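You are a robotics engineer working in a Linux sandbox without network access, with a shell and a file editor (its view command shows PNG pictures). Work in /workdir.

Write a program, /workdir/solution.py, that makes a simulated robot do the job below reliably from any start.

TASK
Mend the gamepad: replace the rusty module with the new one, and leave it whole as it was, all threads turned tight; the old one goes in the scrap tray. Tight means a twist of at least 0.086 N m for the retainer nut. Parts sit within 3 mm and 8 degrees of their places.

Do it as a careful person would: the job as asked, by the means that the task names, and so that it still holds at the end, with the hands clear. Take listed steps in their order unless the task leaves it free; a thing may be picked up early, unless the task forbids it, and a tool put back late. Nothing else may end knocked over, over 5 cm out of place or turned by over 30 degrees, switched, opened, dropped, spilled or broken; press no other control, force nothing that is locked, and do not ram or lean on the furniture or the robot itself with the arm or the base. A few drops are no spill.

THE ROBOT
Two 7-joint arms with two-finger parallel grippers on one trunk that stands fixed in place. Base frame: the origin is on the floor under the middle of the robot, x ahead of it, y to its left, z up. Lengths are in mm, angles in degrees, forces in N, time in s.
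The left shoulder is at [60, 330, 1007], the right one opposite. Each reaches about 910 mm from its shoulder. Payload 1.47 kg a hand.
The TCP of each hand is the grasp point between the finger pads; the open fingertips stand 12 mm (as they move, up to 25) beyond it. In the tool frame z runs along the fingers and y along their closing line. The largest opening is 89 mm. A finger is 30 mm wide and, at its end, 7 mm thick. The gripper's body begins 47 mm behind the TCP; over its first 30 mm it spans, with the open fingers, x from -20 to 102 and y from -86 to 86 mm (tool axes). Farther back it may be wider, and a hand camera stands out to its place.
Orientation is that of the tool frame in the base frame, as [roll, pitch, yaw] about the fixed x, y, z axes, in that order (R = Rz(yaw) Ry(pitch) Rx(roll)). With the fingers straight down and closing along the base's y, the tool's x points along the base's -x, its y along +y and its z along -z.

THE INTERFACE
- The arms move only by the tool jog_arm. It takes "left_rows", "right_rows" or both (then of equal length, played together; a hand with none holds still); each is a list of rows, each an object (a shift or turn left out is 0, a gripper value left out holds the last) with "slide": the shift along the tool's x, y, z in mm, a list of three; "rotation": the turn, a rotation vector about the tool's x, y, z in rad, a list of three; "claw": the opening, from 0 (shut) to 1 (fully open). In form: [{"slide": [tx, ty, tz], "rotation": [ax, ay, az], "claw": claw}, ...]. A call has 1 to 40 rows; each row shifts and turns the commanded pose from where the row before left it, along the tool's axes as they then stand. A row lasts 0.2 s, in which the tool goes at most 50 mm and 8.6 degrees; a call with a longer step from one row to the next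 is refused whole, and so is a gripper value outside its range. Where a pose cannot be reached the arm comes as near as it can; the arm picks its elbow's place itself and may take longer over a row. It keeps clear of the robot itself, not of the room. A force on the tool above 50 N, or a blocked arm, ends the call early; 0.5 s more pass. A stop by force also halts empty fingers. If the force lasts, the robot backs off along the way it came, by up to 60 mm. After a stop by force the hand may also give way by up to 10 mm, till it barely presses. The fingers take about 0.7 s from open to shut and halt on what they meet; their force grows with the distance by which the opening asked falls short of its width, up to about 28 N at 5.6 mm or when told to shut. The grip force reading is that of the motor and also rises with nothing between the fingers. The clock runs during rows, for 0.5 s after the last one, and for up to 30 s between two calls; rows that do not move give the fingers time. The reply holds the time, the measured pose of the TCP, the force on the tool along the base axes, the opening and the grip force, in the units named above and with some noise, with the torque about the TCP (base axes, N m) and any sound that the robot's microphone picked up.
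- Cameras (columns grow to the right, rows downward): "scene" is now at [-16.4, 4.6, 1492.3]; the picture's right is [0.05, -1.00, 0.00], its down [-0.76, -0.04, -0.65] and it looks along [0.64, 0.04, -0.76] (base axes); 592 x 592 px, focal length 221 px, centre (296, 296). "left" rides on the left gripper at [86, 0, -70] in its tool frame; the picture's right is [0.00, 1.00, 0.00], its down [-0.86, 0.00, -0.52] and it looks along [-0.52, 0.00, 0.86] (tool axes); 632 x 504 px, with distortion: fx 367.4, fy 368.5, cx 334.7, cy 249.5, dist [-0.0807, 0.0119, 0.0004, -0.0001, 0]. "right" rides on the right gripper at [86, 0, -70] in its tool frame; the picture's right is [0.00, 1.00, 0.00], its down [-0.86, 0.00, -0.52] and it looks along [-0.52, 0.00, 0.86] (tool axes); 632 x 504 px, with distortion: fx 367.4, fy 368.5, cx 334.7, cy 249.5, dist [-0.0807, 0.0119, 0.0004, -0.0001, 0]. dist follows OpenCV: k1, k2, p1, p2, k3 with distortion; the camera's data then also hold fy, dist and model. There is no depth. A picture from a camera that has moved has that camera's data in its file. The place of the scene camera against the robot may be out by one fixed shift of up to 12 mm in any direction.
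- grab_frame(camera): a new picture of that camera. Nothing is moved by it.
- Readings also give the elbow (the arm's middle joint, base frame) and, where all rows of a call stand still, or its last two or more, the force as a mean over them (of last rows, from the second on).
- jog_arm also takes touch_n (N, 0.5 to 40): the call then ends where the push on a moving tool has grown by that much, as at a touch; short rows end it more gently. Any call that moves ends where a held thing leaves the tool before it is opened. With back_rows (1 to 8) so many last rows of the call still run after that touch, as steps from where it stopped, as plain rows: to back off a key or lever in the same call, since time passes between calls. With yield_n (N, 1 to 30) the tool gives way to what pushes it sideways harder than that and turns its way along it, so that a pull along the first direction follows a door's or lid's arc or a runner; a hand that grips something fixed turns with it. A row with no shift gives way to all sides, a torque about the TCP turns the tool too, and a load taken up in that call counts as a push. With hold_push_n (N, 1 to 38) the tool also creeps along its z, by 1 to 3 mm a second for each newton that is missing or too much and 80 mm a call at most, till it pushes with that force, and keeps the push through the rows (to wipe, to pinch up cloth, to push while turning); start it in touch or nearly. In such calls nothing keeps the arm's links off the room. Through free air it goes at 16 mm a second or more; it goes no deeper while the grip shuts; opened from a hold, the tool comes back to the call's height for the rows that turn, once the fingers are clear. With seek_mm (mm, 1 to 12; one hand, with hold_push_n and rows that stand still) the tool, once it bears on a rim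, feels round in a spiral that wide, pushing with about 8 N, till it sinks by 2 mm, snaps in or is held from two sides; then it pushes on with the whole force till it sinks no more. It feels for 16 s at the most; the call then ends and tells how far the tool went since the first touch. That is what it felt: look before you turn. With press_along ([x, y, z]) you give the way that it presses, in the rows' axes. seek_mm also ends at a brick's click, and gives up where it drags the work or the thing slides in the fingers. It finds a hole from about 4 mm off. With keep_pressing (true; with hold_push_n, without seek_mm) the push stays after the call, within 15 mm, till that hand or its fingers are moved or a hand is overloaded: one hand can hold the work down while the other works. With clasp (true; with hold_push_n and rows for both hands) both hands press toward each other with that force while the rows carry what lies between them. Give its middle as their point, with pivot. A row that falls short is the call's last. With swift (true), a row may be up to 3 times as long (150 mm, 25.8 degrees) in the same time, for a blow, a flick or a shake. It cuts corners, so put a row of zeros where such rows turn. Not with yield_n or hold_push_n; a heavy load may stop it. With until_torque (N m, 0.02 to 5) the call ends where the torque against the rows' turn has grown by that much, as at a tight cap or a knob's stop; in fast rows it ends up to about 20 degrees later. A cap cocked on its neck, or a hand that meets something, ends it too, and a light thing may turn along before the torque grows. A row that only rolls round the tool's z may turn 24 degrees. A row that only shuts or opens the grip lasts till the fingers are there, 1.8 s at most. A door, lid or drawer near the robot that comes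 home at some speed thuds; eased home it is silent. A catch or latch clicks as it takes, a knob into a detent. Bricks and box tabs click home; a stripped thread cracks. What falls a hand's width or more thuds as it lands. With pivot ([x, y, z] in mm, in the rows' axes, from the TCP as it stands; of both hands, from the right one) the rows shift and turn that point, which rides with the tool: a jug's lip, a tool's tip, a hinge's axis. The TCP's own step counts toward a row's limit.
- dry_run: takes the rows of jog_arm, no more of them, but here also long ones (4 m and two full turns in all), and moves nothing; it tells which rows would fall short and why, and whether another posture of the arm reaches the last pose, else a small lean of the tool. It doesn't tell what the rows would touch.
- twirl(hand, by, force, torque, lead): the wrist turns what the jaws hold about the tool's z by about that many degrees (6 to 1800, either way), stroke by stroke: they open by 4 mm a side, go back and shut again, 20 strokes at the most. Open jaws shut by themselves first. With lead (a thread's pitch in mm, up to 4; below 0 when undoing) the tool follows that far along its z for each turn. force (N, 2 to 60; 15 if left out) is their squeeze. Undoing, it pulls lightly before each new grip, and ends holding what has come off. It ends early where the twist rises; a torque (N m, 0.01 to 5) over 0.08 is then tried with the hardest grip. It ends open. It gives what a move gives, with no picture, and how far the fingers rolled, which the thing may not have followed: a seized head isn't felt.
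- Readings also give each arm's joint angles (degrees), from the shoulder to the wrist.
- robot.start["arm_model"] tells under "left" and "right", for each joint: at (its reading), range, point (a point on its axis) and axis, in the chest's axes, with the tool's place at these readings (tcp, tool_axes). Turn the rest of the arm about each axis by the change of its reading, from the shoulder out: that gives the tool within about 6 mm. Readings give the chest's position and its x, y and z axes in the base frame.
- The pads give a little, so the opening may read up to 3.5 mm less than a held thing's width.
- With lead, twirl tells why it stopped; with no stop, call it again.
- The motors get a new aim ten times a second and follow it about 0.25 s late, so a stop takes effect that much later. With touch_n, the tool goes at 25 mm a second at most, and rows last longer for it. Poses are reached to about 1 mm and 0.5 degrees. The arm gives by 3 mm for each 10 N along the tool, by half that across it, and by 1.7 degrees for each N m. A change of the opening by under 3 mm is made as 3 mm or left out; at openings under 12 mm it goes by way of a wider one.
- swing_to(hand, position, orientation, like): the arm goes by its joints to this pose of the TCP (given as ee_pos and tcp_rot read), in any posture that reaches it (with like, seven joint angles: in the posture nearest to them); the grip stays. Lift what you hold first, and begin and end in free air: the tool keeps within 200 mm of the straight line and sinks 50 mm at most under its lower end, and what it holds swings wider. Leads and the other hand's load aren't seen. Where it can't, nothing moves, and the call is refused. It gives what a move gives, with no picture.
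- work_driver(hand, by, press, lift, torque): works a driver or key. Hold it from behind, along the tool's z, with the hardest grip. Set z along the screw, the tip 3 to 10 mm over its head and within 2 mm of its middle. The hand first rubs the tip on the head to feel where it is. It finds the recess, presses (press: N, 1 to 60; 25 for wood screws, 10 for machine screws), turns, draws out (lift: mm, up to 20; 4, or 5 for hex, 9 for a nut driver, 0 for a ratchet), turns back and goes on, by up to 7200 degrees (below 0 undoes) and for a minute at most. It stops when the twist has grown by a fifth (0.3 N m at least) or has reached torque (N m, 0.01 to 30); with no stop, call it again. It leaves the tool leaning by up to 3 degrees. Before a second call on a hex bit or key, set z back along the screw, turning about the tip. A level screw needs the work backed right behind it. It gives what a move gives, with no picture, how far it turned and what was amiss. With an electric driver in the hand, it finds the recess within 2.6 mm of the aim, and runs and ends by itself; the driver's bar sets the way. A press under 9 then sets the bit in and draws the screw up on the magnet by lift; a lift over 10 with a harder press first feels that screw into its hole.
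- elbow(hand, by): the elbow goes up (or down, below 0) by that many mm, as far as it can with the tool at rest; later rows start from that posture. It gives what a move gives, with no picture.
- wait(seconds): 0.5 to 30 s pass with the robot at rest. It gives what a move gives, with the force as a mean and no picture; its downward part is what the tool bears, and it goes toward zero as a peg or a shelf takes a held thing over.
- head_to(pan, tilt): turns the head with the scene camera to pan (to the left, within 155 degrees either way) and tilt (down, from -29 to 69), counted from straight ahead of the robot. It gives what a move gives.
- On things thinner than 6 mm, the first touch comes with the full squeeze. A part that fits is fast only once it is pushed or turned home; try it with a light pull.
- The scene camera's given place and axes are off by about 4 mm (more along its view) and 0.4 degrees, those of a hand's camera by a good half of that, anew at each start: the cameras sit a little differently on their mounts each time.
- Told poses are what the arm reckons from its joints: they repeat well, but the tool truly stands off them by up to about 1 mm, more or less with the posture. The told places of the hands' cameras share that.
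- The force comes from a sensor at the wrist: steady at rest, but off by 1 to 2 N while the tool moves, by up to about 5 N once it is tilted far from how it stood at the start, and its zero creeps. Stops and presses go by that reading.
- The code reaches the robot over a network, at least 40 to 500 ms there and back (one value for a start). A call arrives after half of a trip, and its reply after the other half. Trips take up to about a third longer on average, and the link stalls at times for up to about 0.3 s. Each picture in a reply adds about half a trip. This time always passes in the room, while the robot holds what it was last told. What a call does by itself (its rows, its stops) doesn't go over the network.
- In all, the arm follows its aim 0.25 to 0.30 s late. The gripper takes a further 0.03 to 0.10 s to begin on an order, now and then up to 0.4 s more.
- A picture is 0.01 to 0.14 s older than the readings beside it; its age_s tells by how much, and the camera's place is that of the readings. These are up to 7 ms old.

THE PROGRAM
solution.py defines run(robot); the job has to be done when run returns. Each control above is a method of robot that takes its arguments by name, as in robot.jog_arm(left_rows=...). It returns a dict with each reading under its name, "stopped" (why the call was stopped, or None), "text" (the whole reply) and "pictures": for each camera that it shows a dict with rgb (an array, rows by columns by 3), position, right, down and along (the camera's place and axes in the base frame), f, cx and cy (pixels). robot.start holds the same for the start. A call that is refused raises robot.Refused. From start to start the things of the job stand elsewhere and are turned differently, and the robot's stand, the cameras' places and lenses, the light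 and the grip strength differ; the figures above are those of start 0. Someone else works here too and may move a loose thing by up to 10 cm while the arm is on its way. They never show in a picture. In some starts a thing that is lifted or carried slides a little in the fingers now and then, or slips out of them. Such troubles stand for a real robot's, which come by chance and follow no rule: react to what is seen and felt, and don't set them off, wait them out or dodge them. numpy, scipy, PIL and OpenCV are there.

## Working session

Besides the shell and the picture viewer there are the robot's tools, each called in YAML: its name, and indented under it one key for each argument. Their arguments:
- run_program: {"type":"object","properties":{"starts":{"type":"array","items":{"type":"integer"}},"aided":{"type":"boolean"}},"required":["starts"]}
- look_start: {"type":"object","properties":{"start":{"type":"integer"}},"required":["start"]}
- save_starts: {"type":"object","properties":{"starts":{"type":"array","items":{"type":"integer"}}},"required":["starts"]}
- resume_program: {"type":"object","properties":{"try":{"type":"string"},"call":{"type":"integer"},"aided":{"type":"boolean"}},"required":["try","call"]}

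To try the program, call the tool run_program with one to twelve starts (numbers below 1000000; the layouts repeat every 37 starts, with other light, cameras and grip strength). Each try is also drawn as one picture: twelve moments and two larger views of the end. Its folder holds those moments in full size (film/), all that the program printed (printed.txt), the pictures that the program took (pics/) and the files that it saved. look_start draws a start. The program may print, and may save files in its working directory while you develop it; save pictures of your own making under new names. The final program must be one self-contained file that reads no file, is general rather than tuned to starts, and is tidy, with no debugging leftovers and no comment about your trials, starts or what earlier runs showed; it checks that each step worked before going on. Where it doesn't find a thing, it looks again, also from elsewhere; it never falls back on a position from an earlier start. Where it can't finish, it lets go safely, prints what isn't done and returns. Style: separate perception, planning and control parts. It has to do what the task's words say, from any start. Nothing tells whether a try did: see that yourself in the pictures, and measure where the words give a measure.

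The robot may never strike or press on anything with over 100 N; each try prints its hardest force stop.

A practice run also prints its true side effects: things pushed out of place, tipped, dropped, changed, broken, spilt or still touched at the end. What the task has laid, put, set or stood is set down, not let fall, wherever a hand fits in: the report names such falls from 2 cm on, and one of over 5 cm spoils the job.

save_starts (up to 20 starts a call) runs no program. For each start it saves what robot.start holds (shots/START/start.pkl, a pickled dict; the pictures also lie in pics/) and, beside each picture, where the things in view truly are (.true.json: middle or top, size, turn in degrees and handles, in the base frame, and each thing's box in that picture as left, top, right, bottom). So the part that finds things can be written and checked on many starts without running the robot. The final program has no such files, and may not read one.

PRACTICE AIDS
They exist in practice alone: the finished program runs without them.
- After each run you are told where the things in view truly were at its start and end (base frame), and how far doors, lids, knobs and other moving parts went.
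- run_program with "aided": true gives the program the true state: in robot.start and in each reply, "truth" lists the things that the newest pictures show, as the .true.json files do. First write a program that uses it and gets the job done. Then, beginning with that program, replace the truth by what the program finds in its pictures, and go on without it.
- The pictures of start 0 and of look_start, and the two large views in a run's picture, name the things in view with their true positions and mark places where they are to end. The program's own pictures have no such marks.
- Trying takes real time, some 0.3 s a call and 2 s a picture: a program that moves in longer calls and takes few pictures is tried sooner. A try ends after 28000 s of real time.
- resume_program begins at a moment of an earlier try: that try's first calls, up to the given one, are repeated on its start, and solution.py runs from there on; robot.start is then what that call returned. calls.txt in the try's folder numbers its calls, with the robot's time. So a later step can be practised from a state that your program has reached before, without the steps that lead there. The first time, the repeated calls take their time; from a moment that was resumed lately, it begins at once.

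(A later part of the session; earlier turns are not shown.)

```bash
cd /workdir && ls && wc -l src/*.py && cat src/a_head.py src/b_shapes.py
```

```text
__pycache__
build.py
cam.py
dev.py
kin.py
lay.py
mont.py
pics
runs
shots
solution.py
src
start0
t
v
w
   79 src/a_head.py
  204 src/b_shapes.py
  337 src/c_see.py
   32 src/d_plan.py
   73 src/e_move.py
  725 total
"""Mend the gamepad: swap its rusty stick module for the new one.

The right hand does the work and carries the camera that is used; the left hand holds the pad
down while parts are pulled off. The file has four parts: the shapes of the things, perception,
planning and control; the steps of the job follow at the end. Units are mm, degrees and N.
"""
from functools import cached_property, lru_cache

import cv2
import numpy as np
from scipy import ndimage
from scipy.optimize import least_squares
from scipy.spatial.transform import Rotation

UP = np.array([0.0, 0.0, 1.0])


class Trouble(Exception):
    """A step did not work out and cannot be made good."""


def spin(axis, degrees):
    return Rotation.from_euler(axis, degrees, degrees=True).as_matrix()


def frame(place=(0, 0, 0), axes=None):
    pose = np.eye(4)
    pose[:3, 3] = place
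    if axes is not None:
        pose[:3, :3] = axes
    return pose


def flat(x, y, z, yaw=0.0):
    return frame((x, y, z), spin('z', yaw))


def moved(pose, shift):
    return frame(shift) @ pose


def carry(pose, points):
    return np.asarray(points, float) @ pose[:3, :3].T + pose[:3, 3]


def inverse(pose):
    return np.linalg.inv(pose)


def bearing(vector):
    return np.degrees(np.arctan2(vector[1], vector[0]))


def heading(degrees):
    return np.array([np.cos(np.radians(degrees)), np.sin(np.radians(degrees)), 0.0])


def yaw_of(pose):
    return bearing(pose[:3, 0])


def wrap(degrees, period=360.0):
    return (degrees + period / 2) % period - period / 2


def length(vector):
    return float(np.linalg.norm(vector))


def unit(vector):
    return np.asarray(vector, float) / length(vector)


def apart(a, b):
    """Distance and angle between two poses."""
    turn = Rotation.from_matrix(a[:3, :3].T @ b[:3, :3]).magnitude()
    return length(a[:3, 3] - b[:3, 3]), np.degrees(turn)


# ======================================================================================
# Shapes: each thing is a set of convex solids, with its origin in the middle of its foot
# ======================================================================================

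# Colour, and how far it swings with the light and towards white with glare.
PAINTS = {
    'wood': ((140, 100, 64), 0.25, 25), 'teal': ((35, 135, 120), 0.25, 25),
    'black': ((38, 36, 36), 0.3, 10), 'cream': ((215, 205, 180), 0.12, 8),
    'grey': ((76, 77, 82), 0.25, 12), 'board': ((32, 95, 40), 0.25, 10),
    'steel': ((170, 168, 164), 0.25, 10), 'brass': ((195, 160, 50), 0.25, 10),
    'green': ((55, 175, 70), 0.25, 10), 'rust': ((135, 70, 38), 0.3, 10),
    'red': ((160, 18, 18), 0.25, 10), 'mirror': ((115, 90, 65), 0.5, 45),
    'unsure': ((0, 0, 0), 0, 0)}
PAINT = {name: number for number, name in enumerate(PAINTS)}


def box(half_x, half_y, x=0.0, y=0.0):
    return np.array([(1, 1), (-1, 1), (-1, -1), (1, -1)]) * (half_x, half_y) + (x, y)


def disc(radius, x=0.0, y=0.0):
    angles = np.linspace(0, 2 * np.pi, 28 if radius > 5 else 16, endpoint=False)
    return radius * np.c_[np.cos(angles), np.sin(angles)] + (x, y)


def prism(outline, low, high, side, ends=None, taper=1.0, pose=np.eye(4)):
    """A convex solid over an outline that runs anticlockwise."""
    middle = outline.mean(0)
    top = middle + (outline - middle) * taper
    ones = np.ones(len(outline))
    return (carry(pose, np.c_[outline, low * ones]), carry(pose, np.c_[top, high * ones]),
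            PAINT[side], PAINT[ends or side])


def patch(outline, height, paint, pose=np.eye(4)):
    return prism(outline, height - 0.1, height + 0.05, paint, pose=pose)


class Shape:
    """Convex solids, kept as bounding planes for ray casting and as points along their edges."""

    def __init__(self, solids, spacing=1.2):
        self.solids = solids
        self.corners = np.vstack([np.vstack(solid[:2]) for solid in solids])
        self.middle = (self.corners.min(0) + self.corners.max(0)) / 2
        self.radius = np.linalg.norm(self.corners - self.middle, axis=1).max()
        planes, paints, edges, self.firsts = [], [], [], []
        for low, high, side, ends in solids:
            count, first = len(low), len(planes)
            axis = unit(np.cross(low[1] - low[0], low[2] - low[1]))
            self.firsts.append(first)
            for i in range(count):
                j = (i + 1) % count
                normal = unit(np.cross(low[j] - low[i], high[i] - low[i]))
                planes.append((*normal, normal @ low[i]))
                edges += [(low[i], low[j], first + i, first + count),
                          (high[i], high[j], first + i, first + count + 1),
                          (low[j], high[j], first + i, first + j)]
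            planes += [(*-axis, -axis @ low[0]), (*axis, axis @ high[0])]
            paints += [side] * count + [ends] * 2
        self.planes, self.paints = np.array(planes), np.array(paints)
        self.owner = np.searchsorted(self.firsts, np.arange(len(planes)), 'right') - 1
        points, tangents, faces = [], [], []
        for start, end, *pair in edges:
            count = max(1, round(length(end - start) / spacing))
            points += [start + (end - start) * (k + 0.5) / count for k in range(count)]
            tangents += [unit(end - start)] * count
            faces += [pair] * count
        self.points, self.tangents, self.faces = map(np.array, (points, tangents, faces))

    def centre(self, paint):
        """The middle of the solids that bear this paint."""
        corners = np.vstack([np.vstack(solid[:2]) for solid in self.solids if PAINT[paint] in solid[2:]])
        return (corners.min(0) + corners.max(0)) / 2

    def cast(self, eye, rays):
        """Distance to, and paint of, what each unit ray meets first."""
        depth, paint = np.full(len(rays), np.inf), np.zeros(len(rays), int)
        offset = self.middle - eye
        near = np.flatnonzero(offset @ offset - (rays @ offset) ** 2 < self.radius ** 2)
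        if len(near):
            slope = self.planes[:, :3] @ rays[near].T
            slope[np.abs(slope) < 1e-9] = 1e-9
            reach = (self.planes[:, 3] - self.planes[:, :3] @ eye)[:, None] / slope
            entries = np.where(slope < 0, reach, -np.inf)
            enter = np.maximum.reduceat(entries, self.firsts)
            leave = np.minimum.reduceat(np.where(slope > 0, reach, np.inf), self.firsts)
            enter[(enter > leave) | (enter < 0)] = np.inf
            depth[near] = enter.min(0)
            met = self.owner[:, None] == enter.argmin(0)
            paint[near] = self.paints[np.where(met, entries, -np.inf).argmax(0)]
        return depth, paint

    def contour(self, eye):
        """Edge points where the outline or a change of paint may show from the eye."""
        facing = (self.planes[:, :3] @ eye > self.planes[:, 3])[self.faces]
        paints = self.paints[self.faces]
        shown = (facing[:, 0] != facing[:, 1]) | (facing[:, 0] & (paints[:, 0] != paints[:, 1]))
        return self.points[shown], self.tangents[shown]




# The gamepad's own axes: x to its right, y to its back, z up from the bench.
HALF_OUTLINE = np.array([
    (31, -11), (35, -11.5), (38, -13), (41, -16.5), (52.5, -37.3), (55.5, -41.6), (59, -44.1), (63, -45.5),
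    (67.5, -45.5), (72, -44.3), (75.7, -42.1), (79.4, -38.9), (82.3, -34.4), (83.4, -29), (82.5, -20),
    (75.9, 25.5), (74.9, 31), (73.2, 35.9), (70, 40.6), (65.8, 44.1), (61, 46.2), (55, 47)])


def casing(inset, low, high, side, ends):
    """The gamepad's outline, split into convex solids."""
    def mirrored(points):
        return points[::-1] * (-1, 1)

    ahead = np.gradient(HALF_OUTLINE, axis=0)
    half = HALF_OUTLINE - inset * ahead[:, ::-1] * (1, -1) / np.linalg.norm(ahead, axis=1, keepdims=True)
    pieces = [half[3:]] + [half[[k, k + 1, -1]] for k in range(3)]
    pieces += [mirrored(piece) for piece in pieces] + [np.vstack([half[[0, -1]], mirrored(half[[0, -1]])])]
    return [prism(piece, low, high, side, ends) for piece in pieces]


def module(metal, lid, mark, lying=False):
    """A stick module; its metal sides mirror the bench, but for the one that faces up when it lies."""
    sides = [frame(axes=spin('xz', (90, turn))) for turn in (0, 90, 180, 270)]
    return Shape([prism(box(10, 10), 0, 14, metal, lid), patch(disc(7.4), 14, mark),
                  *[patch(box(10, 7, 0, 7), 10, lid, side) for side in sides[3:] if lying],
                  *[patch(box(6, 3.5, 0, 7.5), 10.05, mark, side) for side in sides],
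                  prism(disc(2.5), 14, 38.5, 'black'), prism(disc(2.5), 38.5, 40, 'black', taper=0.5)], 0.8)


BODY = Shape([
    *casing(0.6, 2.9, 12.2, 'black', 'black'), prism(box(62, 22, 0, 17), 12.2, 14.4, 'unsure', 'board'),
    prism(box(30, 1, 0, 42), 12, 17, 'black'), prism(box(14, 1, 0, -6.5), 12, 17, 'black'),
    prism(box(12, 2.5, 45, 46), 4, 12, 'unsure'), prism(box(12, 2.5, -45, 46), 4, 12, 'unsure'),
    prism(disc(3.2, -55, 28), 14, 52, 'unsure'), prism(disc(3.6, 0, 9), 14, 40, 'unsure'),
    *[prism(box(9, 1.2, 0, 11.6), 14, 17.3, 'grey', pose=flat(x, 9, 0, turn))
      for x in (-30, 30) for turn in (0, 90, 180, 270)]])
SHELL = Shape([
    *casing(0, 0, 32, 'teal', 'teal'),
    *[prism(disc(3.9, 55 + x, 28 + y), 32, 33.5, 'cream') for x, y in ((9, 0), (-9, 0), (0, 9), (0, -9))],
    *[prism(box(3.75, 1.8, x, 33), 32, 32.75, 'black') for x in (-12, 12)],
    *[patch(disc(6, x, 9), 32, 'black') for x in (-30, 30)], patch(disc(3.5, -55, 28), 32, 'unsure')])
CAP = Shape([prism(disc(11), 0, 1.6, 'black'), prism(disc(5.5), 1.6, 11.4, 'black'),
             prism(disc(9.45), 11.4, 16.4, 'black')], 0.8)
CROSS = Shape([prism(box(11.3, 3.9), 0, 10, 'grey'), prism(box(3.9, 11.3), 0, 10, 'grey')], 0.8)
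NUT = Shape([prism(disc(8.5), 0, 10, 'brass'), patch(disc(2.6), 10, 'unsure')], 0.8)
BAR = Shape([prism(box(41, 9), 0, 4, 'unsure', 'steel'), *[patch(disc(3, x, 0), 4, 'unsure') for x in (-30, 0, 30)]])
SOUND_MODULE, RUSTY_MODULE = module('mirror', 'steel', 'green'), module('unsure', 'rust', 'rust')
LYING_MODULE = module('mirror', 'steel', 'green', lying=True)
TRAY = Shape([prism(box(54, 39), 0, 4, 'red'),
              *[prism(box(55, 2.5, 0, y), 0, 22, 'red') for y in (-37.5, 37.5)],
              *[prism(box(2.5, 40, x, 0), 0, 22, 'red') for x in (-52.5, 52.5)]], 2.5)

# For each thing: its shape, the paint that gives it away, and the turn after which it looks the same.
KINDS = {'pad': (BODY, 'teal', 360), 'tray': (TRAY, 'red', 180), 'shell': (SHELL, 'teal', 360),
         'cap': (CAP, 'black', 0), 'cross': (CROSS, 'grey', 90), 'nut': (NUT, 'brass', 0),
         'bar': (BAR, 'steel', 180), 'module': (SOUND_MODULE, 'green', 90)}
SEATS = {'left module': flat(-30, 9, 14), 'right module': flat(30, 9, 14), 'bar': flat(0, 9, 28),
         'nut': flat(0, 9, 32), 'shell': flat(0, 0, 14), 'cross': flat(-55, 28, 46.2),
         'left cap': flat(-30, 9, 46.4), 'right cap': flat(30, 9, 46.4)}
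ON_ITS_SIDE = frame((-7, 0, 10), spin('y', 90))


def kind(name):
    return name.split()[-1]


@lru_cache
def assembly(parts):
    """The gamepad with these (name, shape) parts in their seats, less what the shell hides."""
    solids = list(BODY.solids)
    for name, shape in parts:
        solids += [(carry(SEATS[name], low), carry(SEATS[name], high), *paints) for low, high, *paints in shape.solids]
    if 'shell' in dict(parts):
        solids = [solid for solid in solids if not 14 < solid[1][:, 2].max() < 45]
    return Shape(solids, 1.6)


def hand_boxes(opening):
    """The hand as boxes (pose in the tool frame, half sizes); the fingers come first."""
    def between(low, high):
        return frame(np.add(low, high) / 2), np.abs(np.subtract(high, low)) / 2

    half, tip = opening / 2, fingertip(opening)
    boxes = []
    for sign in (1, -1):
        boxes += [between((-15.5, sign * half, tip - 42), (15.5, sign * (half + 6.5), tip)),
                  between((-10, sign * half, tip - 42), (10, sign * (half + 13), tip - 8)),
                  between((-13, sign * max(half - 8, 0), -50), (13, sign * (half + 14), tip - 40)),
                  (frame((0, sign * (half + 28.5), tip - 56), spin('x', -sign * 33.7)), np.array([13, 26.5, 7]))]
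    return boxes + [between(*corners) for corners in (
        ((-25, -50, -80), (30, 50, -43)), ((-38, -50, -190), (38, 50, -80)), ((-58, -20, -120), (-33, 20, -82)),
        ((74, -13, -97), (110, 13, -65)), ((36, -5, -124), (80, 5, -88)), ((-45, -45, -290), (45, 45, -190)))]


def fingertip(opening):
    """How far the fingertips stand beyond the TCP."""
    return np.interp(opening, (0, 20, 40, 55, 70, 89), (24.9, 25.7, 24.6, 22.6, 19.2, 12.7))


@lru_cache
def hand_shape(opening, count=None):
    return Shape([prism(box(x, y), -z, z, 'unsure', pose=pose) for pose, (x, y, z) in hand_boxes(opening)[:count]], 50)
```

```bash
cd /workdir && cat src/c_see.py
```

```text
# ======================================================================================
# Perception
# ======================================================================================

COLOURS = np.array([paint[0] for paint in PAINTS.values()], float)
SPREADS = [swing ** 2 * np.outer(colour, colour) + glare ** 2 + 60 * np.eye(3)
           for colour, swing, glare in PAINTS.values()]


def edge_filters():
    """For each pair of paints, the mix of colour channels that tells them apart best."""
    mixes, clear = np.zeros((len(COLOURS),) * 2 + (3,)), np.zeros((len(COLOURS),) * 2, bool)
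    for a, b in np.ndindex(clear.shape):
        if a != b and PAINT['unsure'] not in (a, b):
            mix = np.linalg.solve(SPREADS[a] + SPREADS[b], COLOURS[a] - COLOURS[b])
            contrast = mix @ (COLOURS[a] - COLOURS[b])
            mixes[a, b], clear[a, b] = mix / contrast, contrast > 3
    return mixes, clear


MIXES, CLEAR = edge_filters()


class View:
    """One picture with its camera; `hands` and `around` list (shape, pose) of what else it shows."""

    def __init__(self, picture, hands=()):
        self.rgb = np.asarray(picture['rgb'], np.float32)
        axes = np.c_[picture['right'], picture['down'], picture['along']]
        self.told = frame(picture['position'], Rotation.from_matrix(axes).as_matrix())
        self.pose = self.told
        self.lens = np.array([[picture['f'], 0, picture['cx']],
                              [0, picture.get('fy', picture['f']), picture['cy']], [0, 0, 1.0]])
        self.warp = np.array(picture.get('dist', np.zeros(5)), float)
        self.hands, self.around = list(hands), list(hands)

    def mount(self, error):
        """Apply the camera's mounting error: a shift and a turn in its own axes."""
        self.pose = self.told @ frame(error[:3], Rotation.from_rotvec(np.radians(error[3:])).as_matrix())
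        return self

    @property
    def eye(self):
        return self.pose[:3, 3]

    def project(self, points):
        local = (np.asarray(points, float) - self.eye) @ self.pose[:3, :3]
        x, y = (np.clip(local[..., k] / np.maximum(local[..., 2], 1e-3), -2, 2) for k in (0, 1))
        k1, k2, p1, p2, k3 = self.warp
        r = x * x + y * y
        gain = 1 + r * (k1 + r * (k2 + r * k3))
        bent = np.stack([x * gain + 2 * p1 * x * y + p2 * (r + 2 * x * x),
                         y * gain + 2 * p2 * x * y + p1 * (r + 2 * y * y)], -1)
        return bent * np.diag(self.lens)[:2] + self.lens[:2, 2]

    def rays(self, pixels):
        plane = cv2.undistortPoints(np.asarray(pixels, float).reshape(-1, 1, 2), self.lens, self.warp)
        rays = np.c_[plane.reshape(-1, 2), np.ones(len(plane))] @ self.pose[:3, :3].T
        return rays / np.linalg.norm(rays, axis=1, keepdims=True)

    def holds(self, pixels, margin=4):
        size = np.array(self.rgb.shape[1::-1])
        return ((pixels > margin) & (pixels < size - 1 - margin)).all(-1)

    def sample(self, pixels, image=None):
        grid = np.asarray(pixels, np.float32).reshape(len(pixels), -1, 2)
        values = cv2.remap(self.rgb if image is None else image, grid, None, cv2.INTER_LINEAR,
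                           borderMode=cv2.BORDER_REPLICATE)
        return values.reshape(pixels.shape[:-1] + values.shape[2:])

    def cast(self, things, rays):
        depth, paint = np.full(len(rays), np.inf), np.full(len(rays), PAINT['wood'])
        for shape, pose in things:
            own_depth, own_paint = shape.cast(carry(inverse(pose), self.eye), rays @ pose[:3, :3])
            nearer = own_depth < depth
            depth[nearer], paint[nearer] = own_depth[nearer], own_paint[nearer]
        return depth, paint

    def covered(self, things, margin):
        """Mask of the pixels that the things cover, grown by a margin."""
        mask = np.zeros(self.rgb.shape[:2], np.uint8)
        for shape, pose in things:
            for low, high, _, _ in shape.solids:
                points = carry(pose, np.vstack([low, high]))
                if ((points - self.eye) @ self.pose[:3, 2] > 5).all():
                    cv2.fillConvexPoly(mask, cv2.convexHull(self.project(points).round().astype(np.int32)), 1)
        return cv2.dilate(mask, np.ones((2 * margin + 1,) * 2, np.uint8)) > 0

    def on_level(self, pixels, height):
        rays = self.rays(pixels)
        return self.eye + rays * (height - self.eye[2]) / np.minimum(rays[:, 2:], -0.05)

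    def surfaces(self):
        """Masks of bare wood and of paper; the carpet is told from wood by its pile."""
        red, green, blue = np.log(cv2.GaussianBlur(self.rgb, (0, 0), 1.5) + 5).transpose(2, 0, 1)
        shade = np.log(self.rgb.mean(2) + 5)
        ripple = np.abs(cv2.GaussianBlur(shade, (0, 0), 1.3) - cv2.GaussianBlur(shade, (0, 0), 3))
        smooth = cv2.medianBlur(np.clip(ripple * 4000, 0, 255).astype(np.uint8), 15) < 65
        plain = smooth & (np.abs(red - 2 * green + blue) < 0.22)
        return plain & (red - blue > 0.38) & (red > np.log(55)), (red - blue < 0.25) & (green > np.log(90))

    @cached_property
    def paints(self):
        """The likeliest paint of each pixel."""
        names = [PAINT[name] for name in ('wood', 'teal', 'black', 'grey', 'board', 'steel', 'brass', 'green', 'red')]
        rgb = cv2.GaussianBlur(self.rgb, (0, 0), 0.8)
        costs = [(((rgb - COLOURS[k]) @ np.linalg.inv(SPREADS[k])) * (rgb - COLOURS[k])).sum(2)
                 + np.linalg.slogdet(SPREADS[k])[1] for k in names]
        return np.take(names, np.argmin(costs, 0))


class Edges:
    """The edges that a shape at a pose should show in a view, and where they are really seen."""

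    def __init__(self, view, shape, pose, most=900):
        self.view = view
        points, tangents = shape.contour(carry(inverse(pose), view.eye))
        points, tangents = points[::1 + len(points) // most], tangents[::1 + len(points) // most]
        pixels = view.project(carry(pose, points))
        along = view.project(carry(pose, points + 0.2 * tangents)) - pixels
        normals = along[:, ::-1] * (1, -1) / (np.linalg.norm(along, axis=1, keepdims=True) + 1e-9)
        probes = pixels[:, None] + np.array([-2.2, -0.3, 0.3, 2.2])[:, None] * normals[:, None]
        depth, paint = view.cast(view.around + [(shape, pose)], view.rays(probes))
        depth, paint = depth.reshape(-1, 4), paint.reshape(-1, 4)
        own = np.linalg.norm(carry(pose, points) - view.eye, axis=1)
        keep = (view.holds(pixels) & CLEAR[paint[:, 2], paint[:, 1]]
                & (paint[:, 0] == paint[:, 1]) & (paint[:, 2] == paint[:, 3])
                & (depth[:, 1:3].max(1) > own - 0.6))
        self.points, self.normals = points[keep], normals[keep]
        self.mixes = MIXES[paint[keep, 2], paint[keep, 1]]

    def __len__(self):
        return len(self.points)

    def scores(self, pose, shifts, gap):
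        """How well the picture shows these edges with the shape shifted by each of the shifts."""
        pixels = self.view.project(carry(pose, self.points) + shifts[:, None])
        step = self.view.sample(pixels + gap * self.normals) - self.view.sample(pixels - gap * self.normals)
        return (np.clip((step * self.mixes).sum(-1), -0.3, 0.8) * self.view.holds(pixels)).mean(1)

    def seek(self, pose, reach):
        """Look along each normal, `reach` pixels either way, for the best edge."""
        pixels = self.view.project(carry(pose, self.points))
        offsets = np.arange(-reach - 3, reach + 3.01, 0.5)
        profile = self.view.sample(pixels[:, None] + offsets[:, None] * self.normals[:, None])
        slope = ndimage.gaussian_filter1d((profile * self.mixes[:, None]).sum(-1), 1.8, order=1) * 2
        peak = (slope[:, 1:-1] >= slope[:, :-2]) & (slope[:, 1:-1] > slope[:, 2:])
        merit = peak * np.minimum(slope[:, 1:-1], 0.25) * np.exp(-(offsets[1:-1] / reach) ** 2)
        best, rows = merit.argmax(1) + 1, np.arange(len(pixels))
        before, at, after = (slope[rows, best + k] for k in (-1, 0, 1))
        fine = np.clip(0.25 * (before - after) / np.minimum(before - 2 * at + after, -1e-6), -0.5, 0.5)
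        self.found = pixels + (offsets[best] + fine)[:, None] * self.normals
        self.weights = np.clip((at - 0.04) / 0.08, 0, 1) * peak[rows, best - 1]

    def misses(self, pose):
        return ((self.view.project(carry(pose, self.points)) - self.found) * self.normals).sum(1)

    def agreeing(self, pose):
        return (np.abs(self.misses(pose)) < 1.0) & (self.weights > 0.3)


def nudged(pose, change):
    """The pose shifted by x, y, turned about the upright, then raised and tipped, as far as given."""
    x, y, yaw, z, roll, pitch = np.r_[change, np.zeros(6 - len(change))]
    turn = Rotation.from_rotvec(np.radians([roll, pitch, yaw])).as_matrix()
    return frame(pose[:3, 3] + (x, y, z), turn @ pose[:3, :3])


def refine(views, shape, pose, freedoms=3, reaches=(5, 3, 2)):
    """Fit a shape's edges in the views; gives the pose and the share of its edges that were seen."""
    for reach in reaches:
        sets = [edges for edges in (Edges(view, shape, pose) for view in views) if len(edges)]
        if sum(map(len, sets)) < 12:
            return pose, 0.0
        for edges in sets:
            edges.seek(pose, reach)

        def misses(change):
            trial = nudged(pose, change)
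            return np.concatenate([edges.misses(trial) * edges.weights for edges in sets] + [0.05 * change])

        pose = nudged(pose, least_squares(misses, np.zeros(freedoms), loss='cauchy', f_scale=reach / 4).x)
    return pose, float(np.concatenate([edges.agreeing(pose) for edges in sets]).mean())


def sweep(view, shape, pose, span, step):
    """The best-matching pose on a level grid round a guess, with its score."""
    edges = Edges(view, shape, pose, 350)
    if len(edges) < 12:
        return pose, 0.0
    ticks = np.arange(-np.ceil(span / step), np.ceil(span / step) + 1) * step
    shifts = np.array([(x, y, 0) for x in ticks for y in ticks])
    scores = edges.scores(pose, shifts, max(2.0, 0.7 * step * view.lens[0, 0] / length(pose[:3, 3] - view.eye)))
    return moved(pose, shifts[scores.argmax()]), scores.max()


def candidates(view, shape, rest, paint, symmetry, allowed):
    """Fits (merit, pose, share) of the shape, resting as in `rest`, where the view shows its paint."""
    centre = carry(rest, shape.centre(paint))
    size = view.lens[0, 0] * shape.radius / (view.eye[2] - centre[2])
    mask = (view.paints == PAINT[paint]) & ~view.covered(view.around, 2)
    _, _, stats, pixels = cv2.connectedComponentsWithStats(mask.astype(np.uint8))
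    areas, places = stats[:, cv2.CC_STAT_AREA] / size ** 2, view.on_level(np.nan_to_num(pixels), centre[2])
    likely = (areas > (0.02 if paint == 'green' else 0.15)) & (areas < 5) & allowed[cells(places)]
    step = np.clip(shape.radius / 16, 1.5, 5)
    turns = np.arange(0, symmetry or 1, min(15, 700 / shape.radius))
    for blob in [k for k in np.argsort(-areas) if k and likely[k]][:3]:
        pose, score = max((sweep(view, shape, flat(*places[blob], turn) @ moved(rest, -centre), 7 * step, step)
                           for turn in turns), key=lambda found: found[1])
        if score > 0.2:
            pose, share = refine([view], shape, pose, reaches=(8, 5, 3, 2))
            yield score + share, pose, share


def calibrate(views, shape, pose, mount):
    """Fit the camera's mounting error together with the pose of a shape seen from several sides."""
    for reach in (12, 8, 5, 3, 2):
        sets = [Edges(view.mount(mount), shape, pose, 600) for view in views]
        for edges in sets:
            edges.seek(pose, reach)

        def misses(guess):
            trial = nudged(pose, guess[6:])
            for view in views:
                view.mount(guess[:6])
            return np.concatenate([edges.misses(trial) * edges.weights for edges in sets] + [0.3 * guess[:6]])

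        best = least_squares(misses, np.r_[mount, 0, 0, 0], loss='cauchy', f_scale=reach / 4).x
        mount, pose = best[:6], nudged(pose, best[6:])
    for view in views:
        view.mount(mount)
    return mount, pose, min(edges.agreeing(pose).mean() for edges in sets)


CELL, CORNER, CELLS = 4.0, np.array([100.0, -700.0]), (260, 320)
TALL = 280.0


def cells(points):
    """Indices into the maps of the bench."""
    index = np.clip(((points[..., :2] - CORNER) / CELL + 0.5).astype(int), 0, np.subtract(CELLS, 1))
    return index[..., 0], index[..., 1]


def filled(mask):
    points = cv2.convexHull(cv2.findNonZero(mask.astype(np.uint8)))
    return cv2.fillConvexPoly(np.zeros(mask.shape, np.uint8), points, 1) > 0


def grown(image, radius):
    size = 2 * int(round(radius / CELL)) + 1
    return cv2.dilate(image.astype(np.float32), cv2.getStructuringElement(cv2.MORPH_ELLIPSE, (size, size)))


def map_bench(views, top, things=()):
    """Maps of the bench: its extent, where it is bare, and the height of the leaflets on it."""
    places = np.dstack([np.indices(CELLS).transpose(1, 2, 0) * CELL + CORNER, np.full(CELLS, top)])
    seen, wood, paper = np.zeros((3,) + CELLS)
    for view in views:
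        pixels = view.project(places)
        layers = view.sample(pixels, np.dstack([*view.surfaces(), view.covered(view.around, 10)]).astype(np.float32))
        shown = view.holds(pixels) & (layers[..., 2] < 0.5)
        seen, wood, paper = seen + shown, wood + shown * layers[..., 0], paper + shown * layers[..., 1]
    labels, _ = ndimage.label(ndimage.binary_opening(wood > 0.4 * seen, iterations=3))
    if not labels.any():
        raise Trouble('no bench is in sight')
    extent = labels == 1 + np.bincount(labels.ravel())[1:].argmax()
    for shape, pose in things:
        extent[cells(carry(pose, shape.corners))] = True
    extent = filled(extent)
    bare = extent & ~ndimage.binary_opening((seen > 0) & (wood < 0.5), iterations=1)
    labels, _ = ndimage.label(ndimage.binary_opening(paper > 0.6 * seen, iterations=1) & ~extent)
    beside = np.isin(labels, np.setdiff1d(labels[grown(extent, 30) > 0], 0))
    labels, count = ndimage.label(grown(beside, 20))
    tall = np.zeros(CELLS, bool)
    for label in range(1, count + 1):
        if (beside & (labels == label)).sum() * CELL ** 2 > 3000:
            tall |= filled(beside & (labels == label))
    return extent, bare, np.minimum(TALL, 4 * CELL * ndimage.distance_transform_edt(tall & ~extent))


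class Scene:
    """What is believed about the things on the bench, kept up to date from the views."""

    def __init__(self):
        self.top, self.mount, self.gain = 740.0, np.zeros(6), np.ones(3, np.float32)
        self.extent, self.bare, self.heights = np.ones(CELLS, bool), np.ones(CELLS, bool), np.zeros(CELLS)
        self.fitted = {name: KINDS[kind(name)][0] for name in SEATS}
        self.loose = {}

    def shape(self, name):
        if name == 'pad':
            return assembly(tuple(self.fitted.items()))
        if name == 'new module' and self.lies(name):
            return LYING_MODULE
        return RUSTY_MODULE if name == 'old module' else KINDS[kind(name)][0]

    def pose(self, name):
        return self.loose['pad'] @ SEATS[name] if name in self.fitted else self.loose[name]

    def lies(self, name):
        return name in self.loose and self.loose[name][2, 2] < 0.7

    def things(self, *but):
        return [(self.shape(name), pose) for name, pose in self.loose.items() if name not in but]

    def stage(self, views, *but):
        for view in views:
            view.around = view.hands + self.things(*but)

    def track(self, view, name):
        """Update a thing that is at or near its known place; tells whether the view shows it there."""
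        self.stage([view], name)
        shape, known = self.shape(name), self.loose[name]
        pose, share = refine([view], shape, known)
        if share < 0.7 or apart(pose, known)[0] > 1.5:
            other = refine([view], shape, sweep(view, shape, known, 14, 1.5)[0], reaches=(8, 5, 3, 2))
            pose, share = max((pose, share), other, key=lambda found: found[1])
        return self.accept(name, pose, share)

    def search(self, views, name):
        """Look for a thing anywhere on the bench in the views."""
        self.stage(views, name)
        shape, paint, symmetry = KINDS[kind(name)]
        rests = [(self.shape(name) if name == 'pad' else shape, np.eye(4), symmetry)]
        if kind(name) == 'module':
            rests.append((LYING_MODULE, ON_ITS_SIDE, 360))
        allowed = (grown(self.extent, 40) > 0) & (self.heights < 60)
        found = [fit for shape, rest, symmetry in rests for view in views
                 for fit in candidates(view, shape, moved(rest, self.top * UP), paint, symmetry, allowed)]
        return bool(found) and self.accept(name, *max(found, key=lambda fit: fit[0])[1:])

    def accept(self, name, pose, share):
        if share > (0.3 if name == 'tray' else 0.45):
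            self.loose[name] = pose
            return True
        return False
```

```bash
cd /workdir && cat src/d_plan.py src/e_move.py t/survey.py build.py w/geo.py w/m2.py w/m3.py
```

```text
# ======================================================================================
# Planning
# ======================================================================================

WIDEST = 89.0
DOWN = np.diag([-1.0, 1.0, -1.0])
CAMERA = frame((86, 0, -70), spin('y', -31.2) @ spin('z', 90))


def hand_axes(side, tilt=0.0, roll=0.0):
    """Axes of a hand whose wrist leans to the bearing `side`; without roll its camera is there too."""
    return spin('z', side + 180) @ spin('y', -tilt) @ DOWN @ spin('z', roll)


def wrist_roll(pose, shoulder):
    """Roll of the hand from 0 to 360; the wrist's stop lies where the camera faces the shoulder."""
    return -bearing(carry(inverse(pose), shoulder)) % 360


def glide(start, goal, roll, stride):
    """Poses along a straight line, with about that much roll on the way; also the exact roll."""
    turn = start[:3, :3].T @ goal[:3, :3]
    axis = np.cross(UP, turn[:, 2])
    tilt = np.arctan2(length(axis), turn[2, 2])
    swing = axis / (length(axis) + 1e-12) * tilt
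    twist = roll + wrap(yaw_of(Rotation.from_rotvec(-swing).as_matrix() @ turn) - roll)
    shift = goal[:3, 3] - start[:3, 3]
    count = int(np.ceil(max(length(shift) / stride, np.hypot(np.degrees(tilt), twist) / 8.4, 1)))
    shares = np.arange(1, count + 1) / count
    return [frame(start[:3, 3] + share * shift,
                  start[:3, :3] @ Rotation.from_rotvec(share * swing).as_matrix() @ spin('z', share * twist))
            for share in shares], twist
# ======================================================================================
# Control
# ======================================================================================

class Arm:
    """One arm and its hand. Every move starts from the measured pose, so errors do not add up."""

    def __init__(self, robot, side, readings):
        self.robot, self.side, self.readings = robot, side, readings
        shoulder = readings['arm_model'][side]['point'][0]
        self.shoulder = np.add(readings['chest position'], shoulder)

    def read(self, name):
        return np.array(self.readings[f'{self.side}_{name}'], float)

    @property
    def pose(self):
        return frame(self.read('ee_pos'), spin('xyz', self.read('tcp_rot')))

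    @property
    def width(self):
        return float(self.read('width'))

    @property
    def force(self):
        return self.read('wrist_force')

    @property
    def stopped(self):
        return self.readings['stopped']

    @property
    def heard(self):
        return 'heard' in self.readings['text']

    def play(self, rows, **options):
        for first in range(0, len(rows), 40):
            self.readings.update(self.robot.jog_arm(**{f'{self.side}_rows': rows[first:first + 40]}, **options))
            if self.stopped:
                break

    def path(self, goals, stride=45.0):
        """Poses from here through the goals, a row apart, rolling the way that the wrist can."""
        poses, joint = [self.pose], self.read('joint angles')[6]
        for goal in goals:
            roll = joint + 175 + wrap(wrist_roll(poses[-1], self.shoulder) - joint - 175)
            ahead = wrist_roll(goal, self.shoulder) - roll
            if abs(joint + wrap(ahead)) < 165:
                ahead = wrap(ahead)
            legs, twist = glide(poses[-1], goal, ahead, stride)
            poses += legs
            joint += twist
        return poses

    def follow(self, poses, opening=None, **options):
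        rows = [row(inverse(a) @ b) for a, b in zip(poses, poses[1:])] + [{}]
        if opening is not None:
            rows[0]['claw'] = min(1.0, opening / WIDEST)
        self.play(rows, **options)

    def go(self, *goals, opening=None, stride=45.0):
        """Move through free air."""
        self.follow(self.path(goals, stride), opening)
        miss, turn = apart(self.pose, goals[-1])
        if self.stopped or miss > 10 or turn > 4:
            raise Trouble(f'the {self.side} hand did not get to its goal: {self.stopped or "out of reach"}')

    def grip(self, opening):
        self.play([{'claw': min(1.0, opening / WIDEST)}])


def row(step):
    return {'slide': step[:3, 3].tolist(), 'rotation': Rotation.from_matrix(step[:3, :3]).as_rotvec().tolist()}
def run(robot):
    rd=dict(robot.start); R=Arm(robot,'right',rd); L=Arm(robot,'left',rd)
    up=lambda a:frame(np.r_[a.pose[:2,3],max(1100,a.pose[2,3])],a.pose[:3,:3])
    L.go(up(L),frame((390,420,1110),DOWN)); print(L.read('joint angles'),L.read('elbow'))
    R.go(up(R))
    for x,y in((450,-200),(520,60),(720,-10),(720,-280)):
        cam=frame((x,y,1200),hand_axes(0)@spin('z',90))
        R.go(cam@inverse(CAMERA)); p=robot.grab_frame(camera='right')['pictures']['right']

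    robot.grab_frame(camera='scene')
import sys,glob
parts=[open(f).read().rstrip('\n') for f in sorted(glob.glob('/workdir/src/?_*.py'))]
if len(sys.argv)>1: parts.append(open(sys.argv[1]).read().rstrip('\n'))
open('/workdir/solution.py','w').write('\n\n\n'.join(parts)+'\n')
compile(open('/workdir/solution.py').read(),'solution.py','exec')
# parametric models, to measure the parts from the pictures
import sys,json,glob; sys.path.insert(0,'/workdir')
for f in[g[13:-3] for g in sorted(glob.glob('/workdir/src/?_*.py'))]: exec(open(f'/workdir/src/{f}.py').read())
from mont import mont
def load(f,around=()):
    d=json.load(open(f[:-4]+'.json')); d['rgb']=cv2.imread(f)[:,:,::-1]; v=View(d,around); v.name=f; return v
def P(r,n): return glob.glob(f'/workdir/runs/{r:03d}_start*/pics/{n:03d}_right.png')[0]
def rounded(pts,n=6):
    out=[]; m=len(pts)
    for i,(x,y,r) in enumerate(pts):
        p=np.array([x,y]); a=unit(np.array(pts[i-1][:2])-p); b=unit(np.array(pts[(i+1)%m][:2])-p)
        if r==0: out.append(p); continue
        for t in np.linspace(0,1,n): out.append((1-t)**2*(p+a*r)+2*t*(1-t)*p+t*t*(p+b*r))
    return np.array(out)
def overlay(v,things,scale=3,margin=15,size=None):
    px=np.vstack([v.project(carry(T,s.corners)) for s,T in things]); lo=np.clip(px.min(0)-margin,0,[600,480]).astype(int); hi=np.clip(px.max(0)+margin,lo+20,[632,504]).astype(int)
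    if size: scale=size/max(hi-lo)
    im=cv2.resize((255*(v.rgb[lo[1]:hi[1],lo[0]:hi[0],::-1]/255)**.75).astype(np.uint8),None,fx=scale,fy=scale,interpolation=cv2.INTER_CUBIC)
    keep=v.around
    for k,(s,T) in enumerate(things):
        v.around=keep+[t for j,t in enumerate(things) if j!=k]
        e=Edges(v,s,T)
        if not len(e): continue
        e.seek(T,2); ok=e.agreeing(T)
        for p,o in zip(v.project(carry(T,e.points)),ok): cv2.circle(im,tuple(np.round(((p-lo+.5)*scale-.5)*16).astype(int).tolist()),18,(0,255,255) if o else (0,0,255),-1,cv2.LINE_AA,4)
    v.around=keep
    return np.ascontiguousarray(im[::-1,::-1])
def tune(build,par,free,data,err,fit_err=False,reaches=(5,3,2,2)):
    """data: list of (views, pose); par dict; geometry moves with the parameters (linearised by nearest point)"""
    data=[[v,T] for v,T in data]; err=np.array(err,float)
    for reach in reaches:
        for vs,T in data:
            for v in vs: v.mount(err)
        S=build(par); D=[]
        for k in free:
            S2=build({**par,k:par[k]+1e-5}); assert len(S2.points)==len(S.points),k; D.append((S2.points-S.points)/1e-5)
        D=np.array(D).reshape(len(free),len(S.points),3); from scipy.spatial import cKDTree; tree=cKDTree(S.points); sets=[]
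        for i,(vs,T) in enumerate(data):
            for v in vs:
                e=Edges(v,S,T)
                if len(e): e.seek(T,reach); e.base=e.points.copy(); e.D=D[:,tree.query(e.points)[1]]; sets.append((i,e))
        n=len(free)
        def res(x):
            r=[]
            for i,e in sets:
                e.points=e.base+np.tensordot(x[:n],e.D,1); e.view.mount(err+x[n:n+6]*fit_err)
                r.append(e.misses(nudged(data[i][1],x[n+6+3*i:n+9+3*i]))*e.weights)
            return np.concatenate(r+[x*.1])
        s=least_squares(res,np.zeros(n+6+3*len(data)),loss='cauchy',f_scale=reach/4); x=s.x; res(x)
        for i,d in enumerate(data): d[1]=nudged(d[1],x[n+6+3*i:n+9+3*i])
        par={**par,**{k:par[k]+x[j] for j,k in enumerate(free)}}; err=err+x[n:n+6]*fit_err
    print({k:round(float(par[k]),2) for k in free},'err',err.round(2).tolist())
    for i,e in sets: T=data[i][1]; ok=e.agreeing(T); print('  ',e.view.name[14:17],e.view.name[-13:-10],len(e),round(ok.mean(),2),'rms',np.sqrt((e.misses(T)[ok]**2).mean()).round(2),'own fit',(refine([e.view],build(par),T,3,(2,))[0][:2,3]-T[:2,3]).round(2),T[:3,3].round(1),round(yaw_of(T),2))
    return par,err,data
from geo import *
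import time,re
def views_of(r):
    vs=[load(f) for f in sorted(glob.glob(r+'/pics/*_right.png'))[1:5]]
    for v in vs: v.around=[(hand_shape(89,8),v.told@inverse(CAMERA))]
    wood=np.median(np.vstack([v.rgb[v.surfaces()[0]] for v in vs]),0)
    for v in vs: v.rgb*=(COLOURS[0]/wood).astype(np.float32)
    return vs,wood
def truth(r):
    s=int(r.split('start')[1])%37; T={}
    for f in glob.glob(f'/workdir/shots/{s}/pics/*.true.json'):
        for t in json.load(open(f))['things']:
            if 'centre' in t: T[t['name']]=t['centre'],t['yaw']
    return T
if __name__=='__main__':
  ims=[]
  for r in sorted(glob.glob('/workdir/runs/02[12]_start*')):
    vs,wood=views_of(r); T=truth(r); print(r[-11:],wood)
    PAD=assembly(tuple((n,KINDS[kind(n)][0]) for n in SEATS))
    for name,shape,rest,paint,sym in(('gamepad body',PAD,np.eye(4),'teal',360),('scrap tray',TRAY,np.eye(4),'red',180),('module',LYING_MODULE,ON_ITS_SIDE,'green',360)):
        t=time.time(); out=[]
        for v in vs:
            for g in guesses(v,shape,flat(0,0,740)@rest,paint,sym):
                near=name in T and length(carry(g,shape.middle)[:2]-T[name][0][:2])<40
                if near or len(out)<3:
                    p,sc=match(v,shape,g,sym); p,sh=refine(vs,shape,p) if sc>.3 else (p,0)
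                    out.append((round(sh,2),round(float(sc),2),near,p))
        out.sort(key=lambda o:-o[0]); p=out[0][3]
        print('  ',name,len(out),[o[:2] for o in out if o[2]],'|',[o[:2] for o in out if not o[2]],carry(p,shape.middle)[:2].round(),round(bearing(p[:3,2 if name=='module' else 0])),T.get(name),round(time.time()-t,1))
        for v in vs: v.around.append((shape,p))
from m2 import *
def scene_of(r):
    vs,wood=views_of(r); S=Scene()
    S.extent,S.bare,S.heights=map_bench(vs,740)
    for name in('pad','tray','new module'):
        if not S.search(vs,name): print('MISSING',name)
    S.stage(vs); S.extent,S.bare,S.heights=map_bench(vs,740,S.things()); return S
def draw(S,extra=()):
    im=np.zeros(CELLS+(3,),np.uint8); im[S.extent]=(0,0,200); im[S.bare]=(60,100,140); im[S.heights>0]=np.repeat(100+S.heights[S.heights>0,None]/2,3,1)
    im=cv2.resize(im,None,fx=2,fy=2,interpolation=0)
    for k,(sh,T) in enumerate(S.things()+list(extra)):
        for lo,hi,*_ in sh.solids: cv2.polylines(im,[cv2.convexHull((((carry(T,np.vstack([lo,hi]))[:,:2]-CORNER)/CELL+.5)*2)[:,::-1].astype(np.int32))],True,(0,255,255) if k<len(S.loose) else (255,200,0))
    return im[::-1,::-1][20:,60:-40]
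if __name__=='__main__':
  ims=[];import pickle; D={}
  for r in sorted(glob.glob('/workdir/runs/02[12]_start*')):
    t=time.time(); S=scene_of(r); T=truth(r); ims.append(draw(S)); D[int(r.split('start')[1])%37]=S.extent,S.bare,S.heights
    print(r[-8:],round(time.time()-t),[(carry(S.loose[n],S.shape(n).middle)[:2]-T[k][0][:2]).round().tolist() for n,k in(('pad','gamepad body'),('tray','scrap tray'),('new module','module')) if n in S.loose and k in T],S.lies('new module'))
  mont(ims,'/workdir/v/a.png',4,scale=.8); pickle.dump(D,open('maps.pkl','wb'))
```

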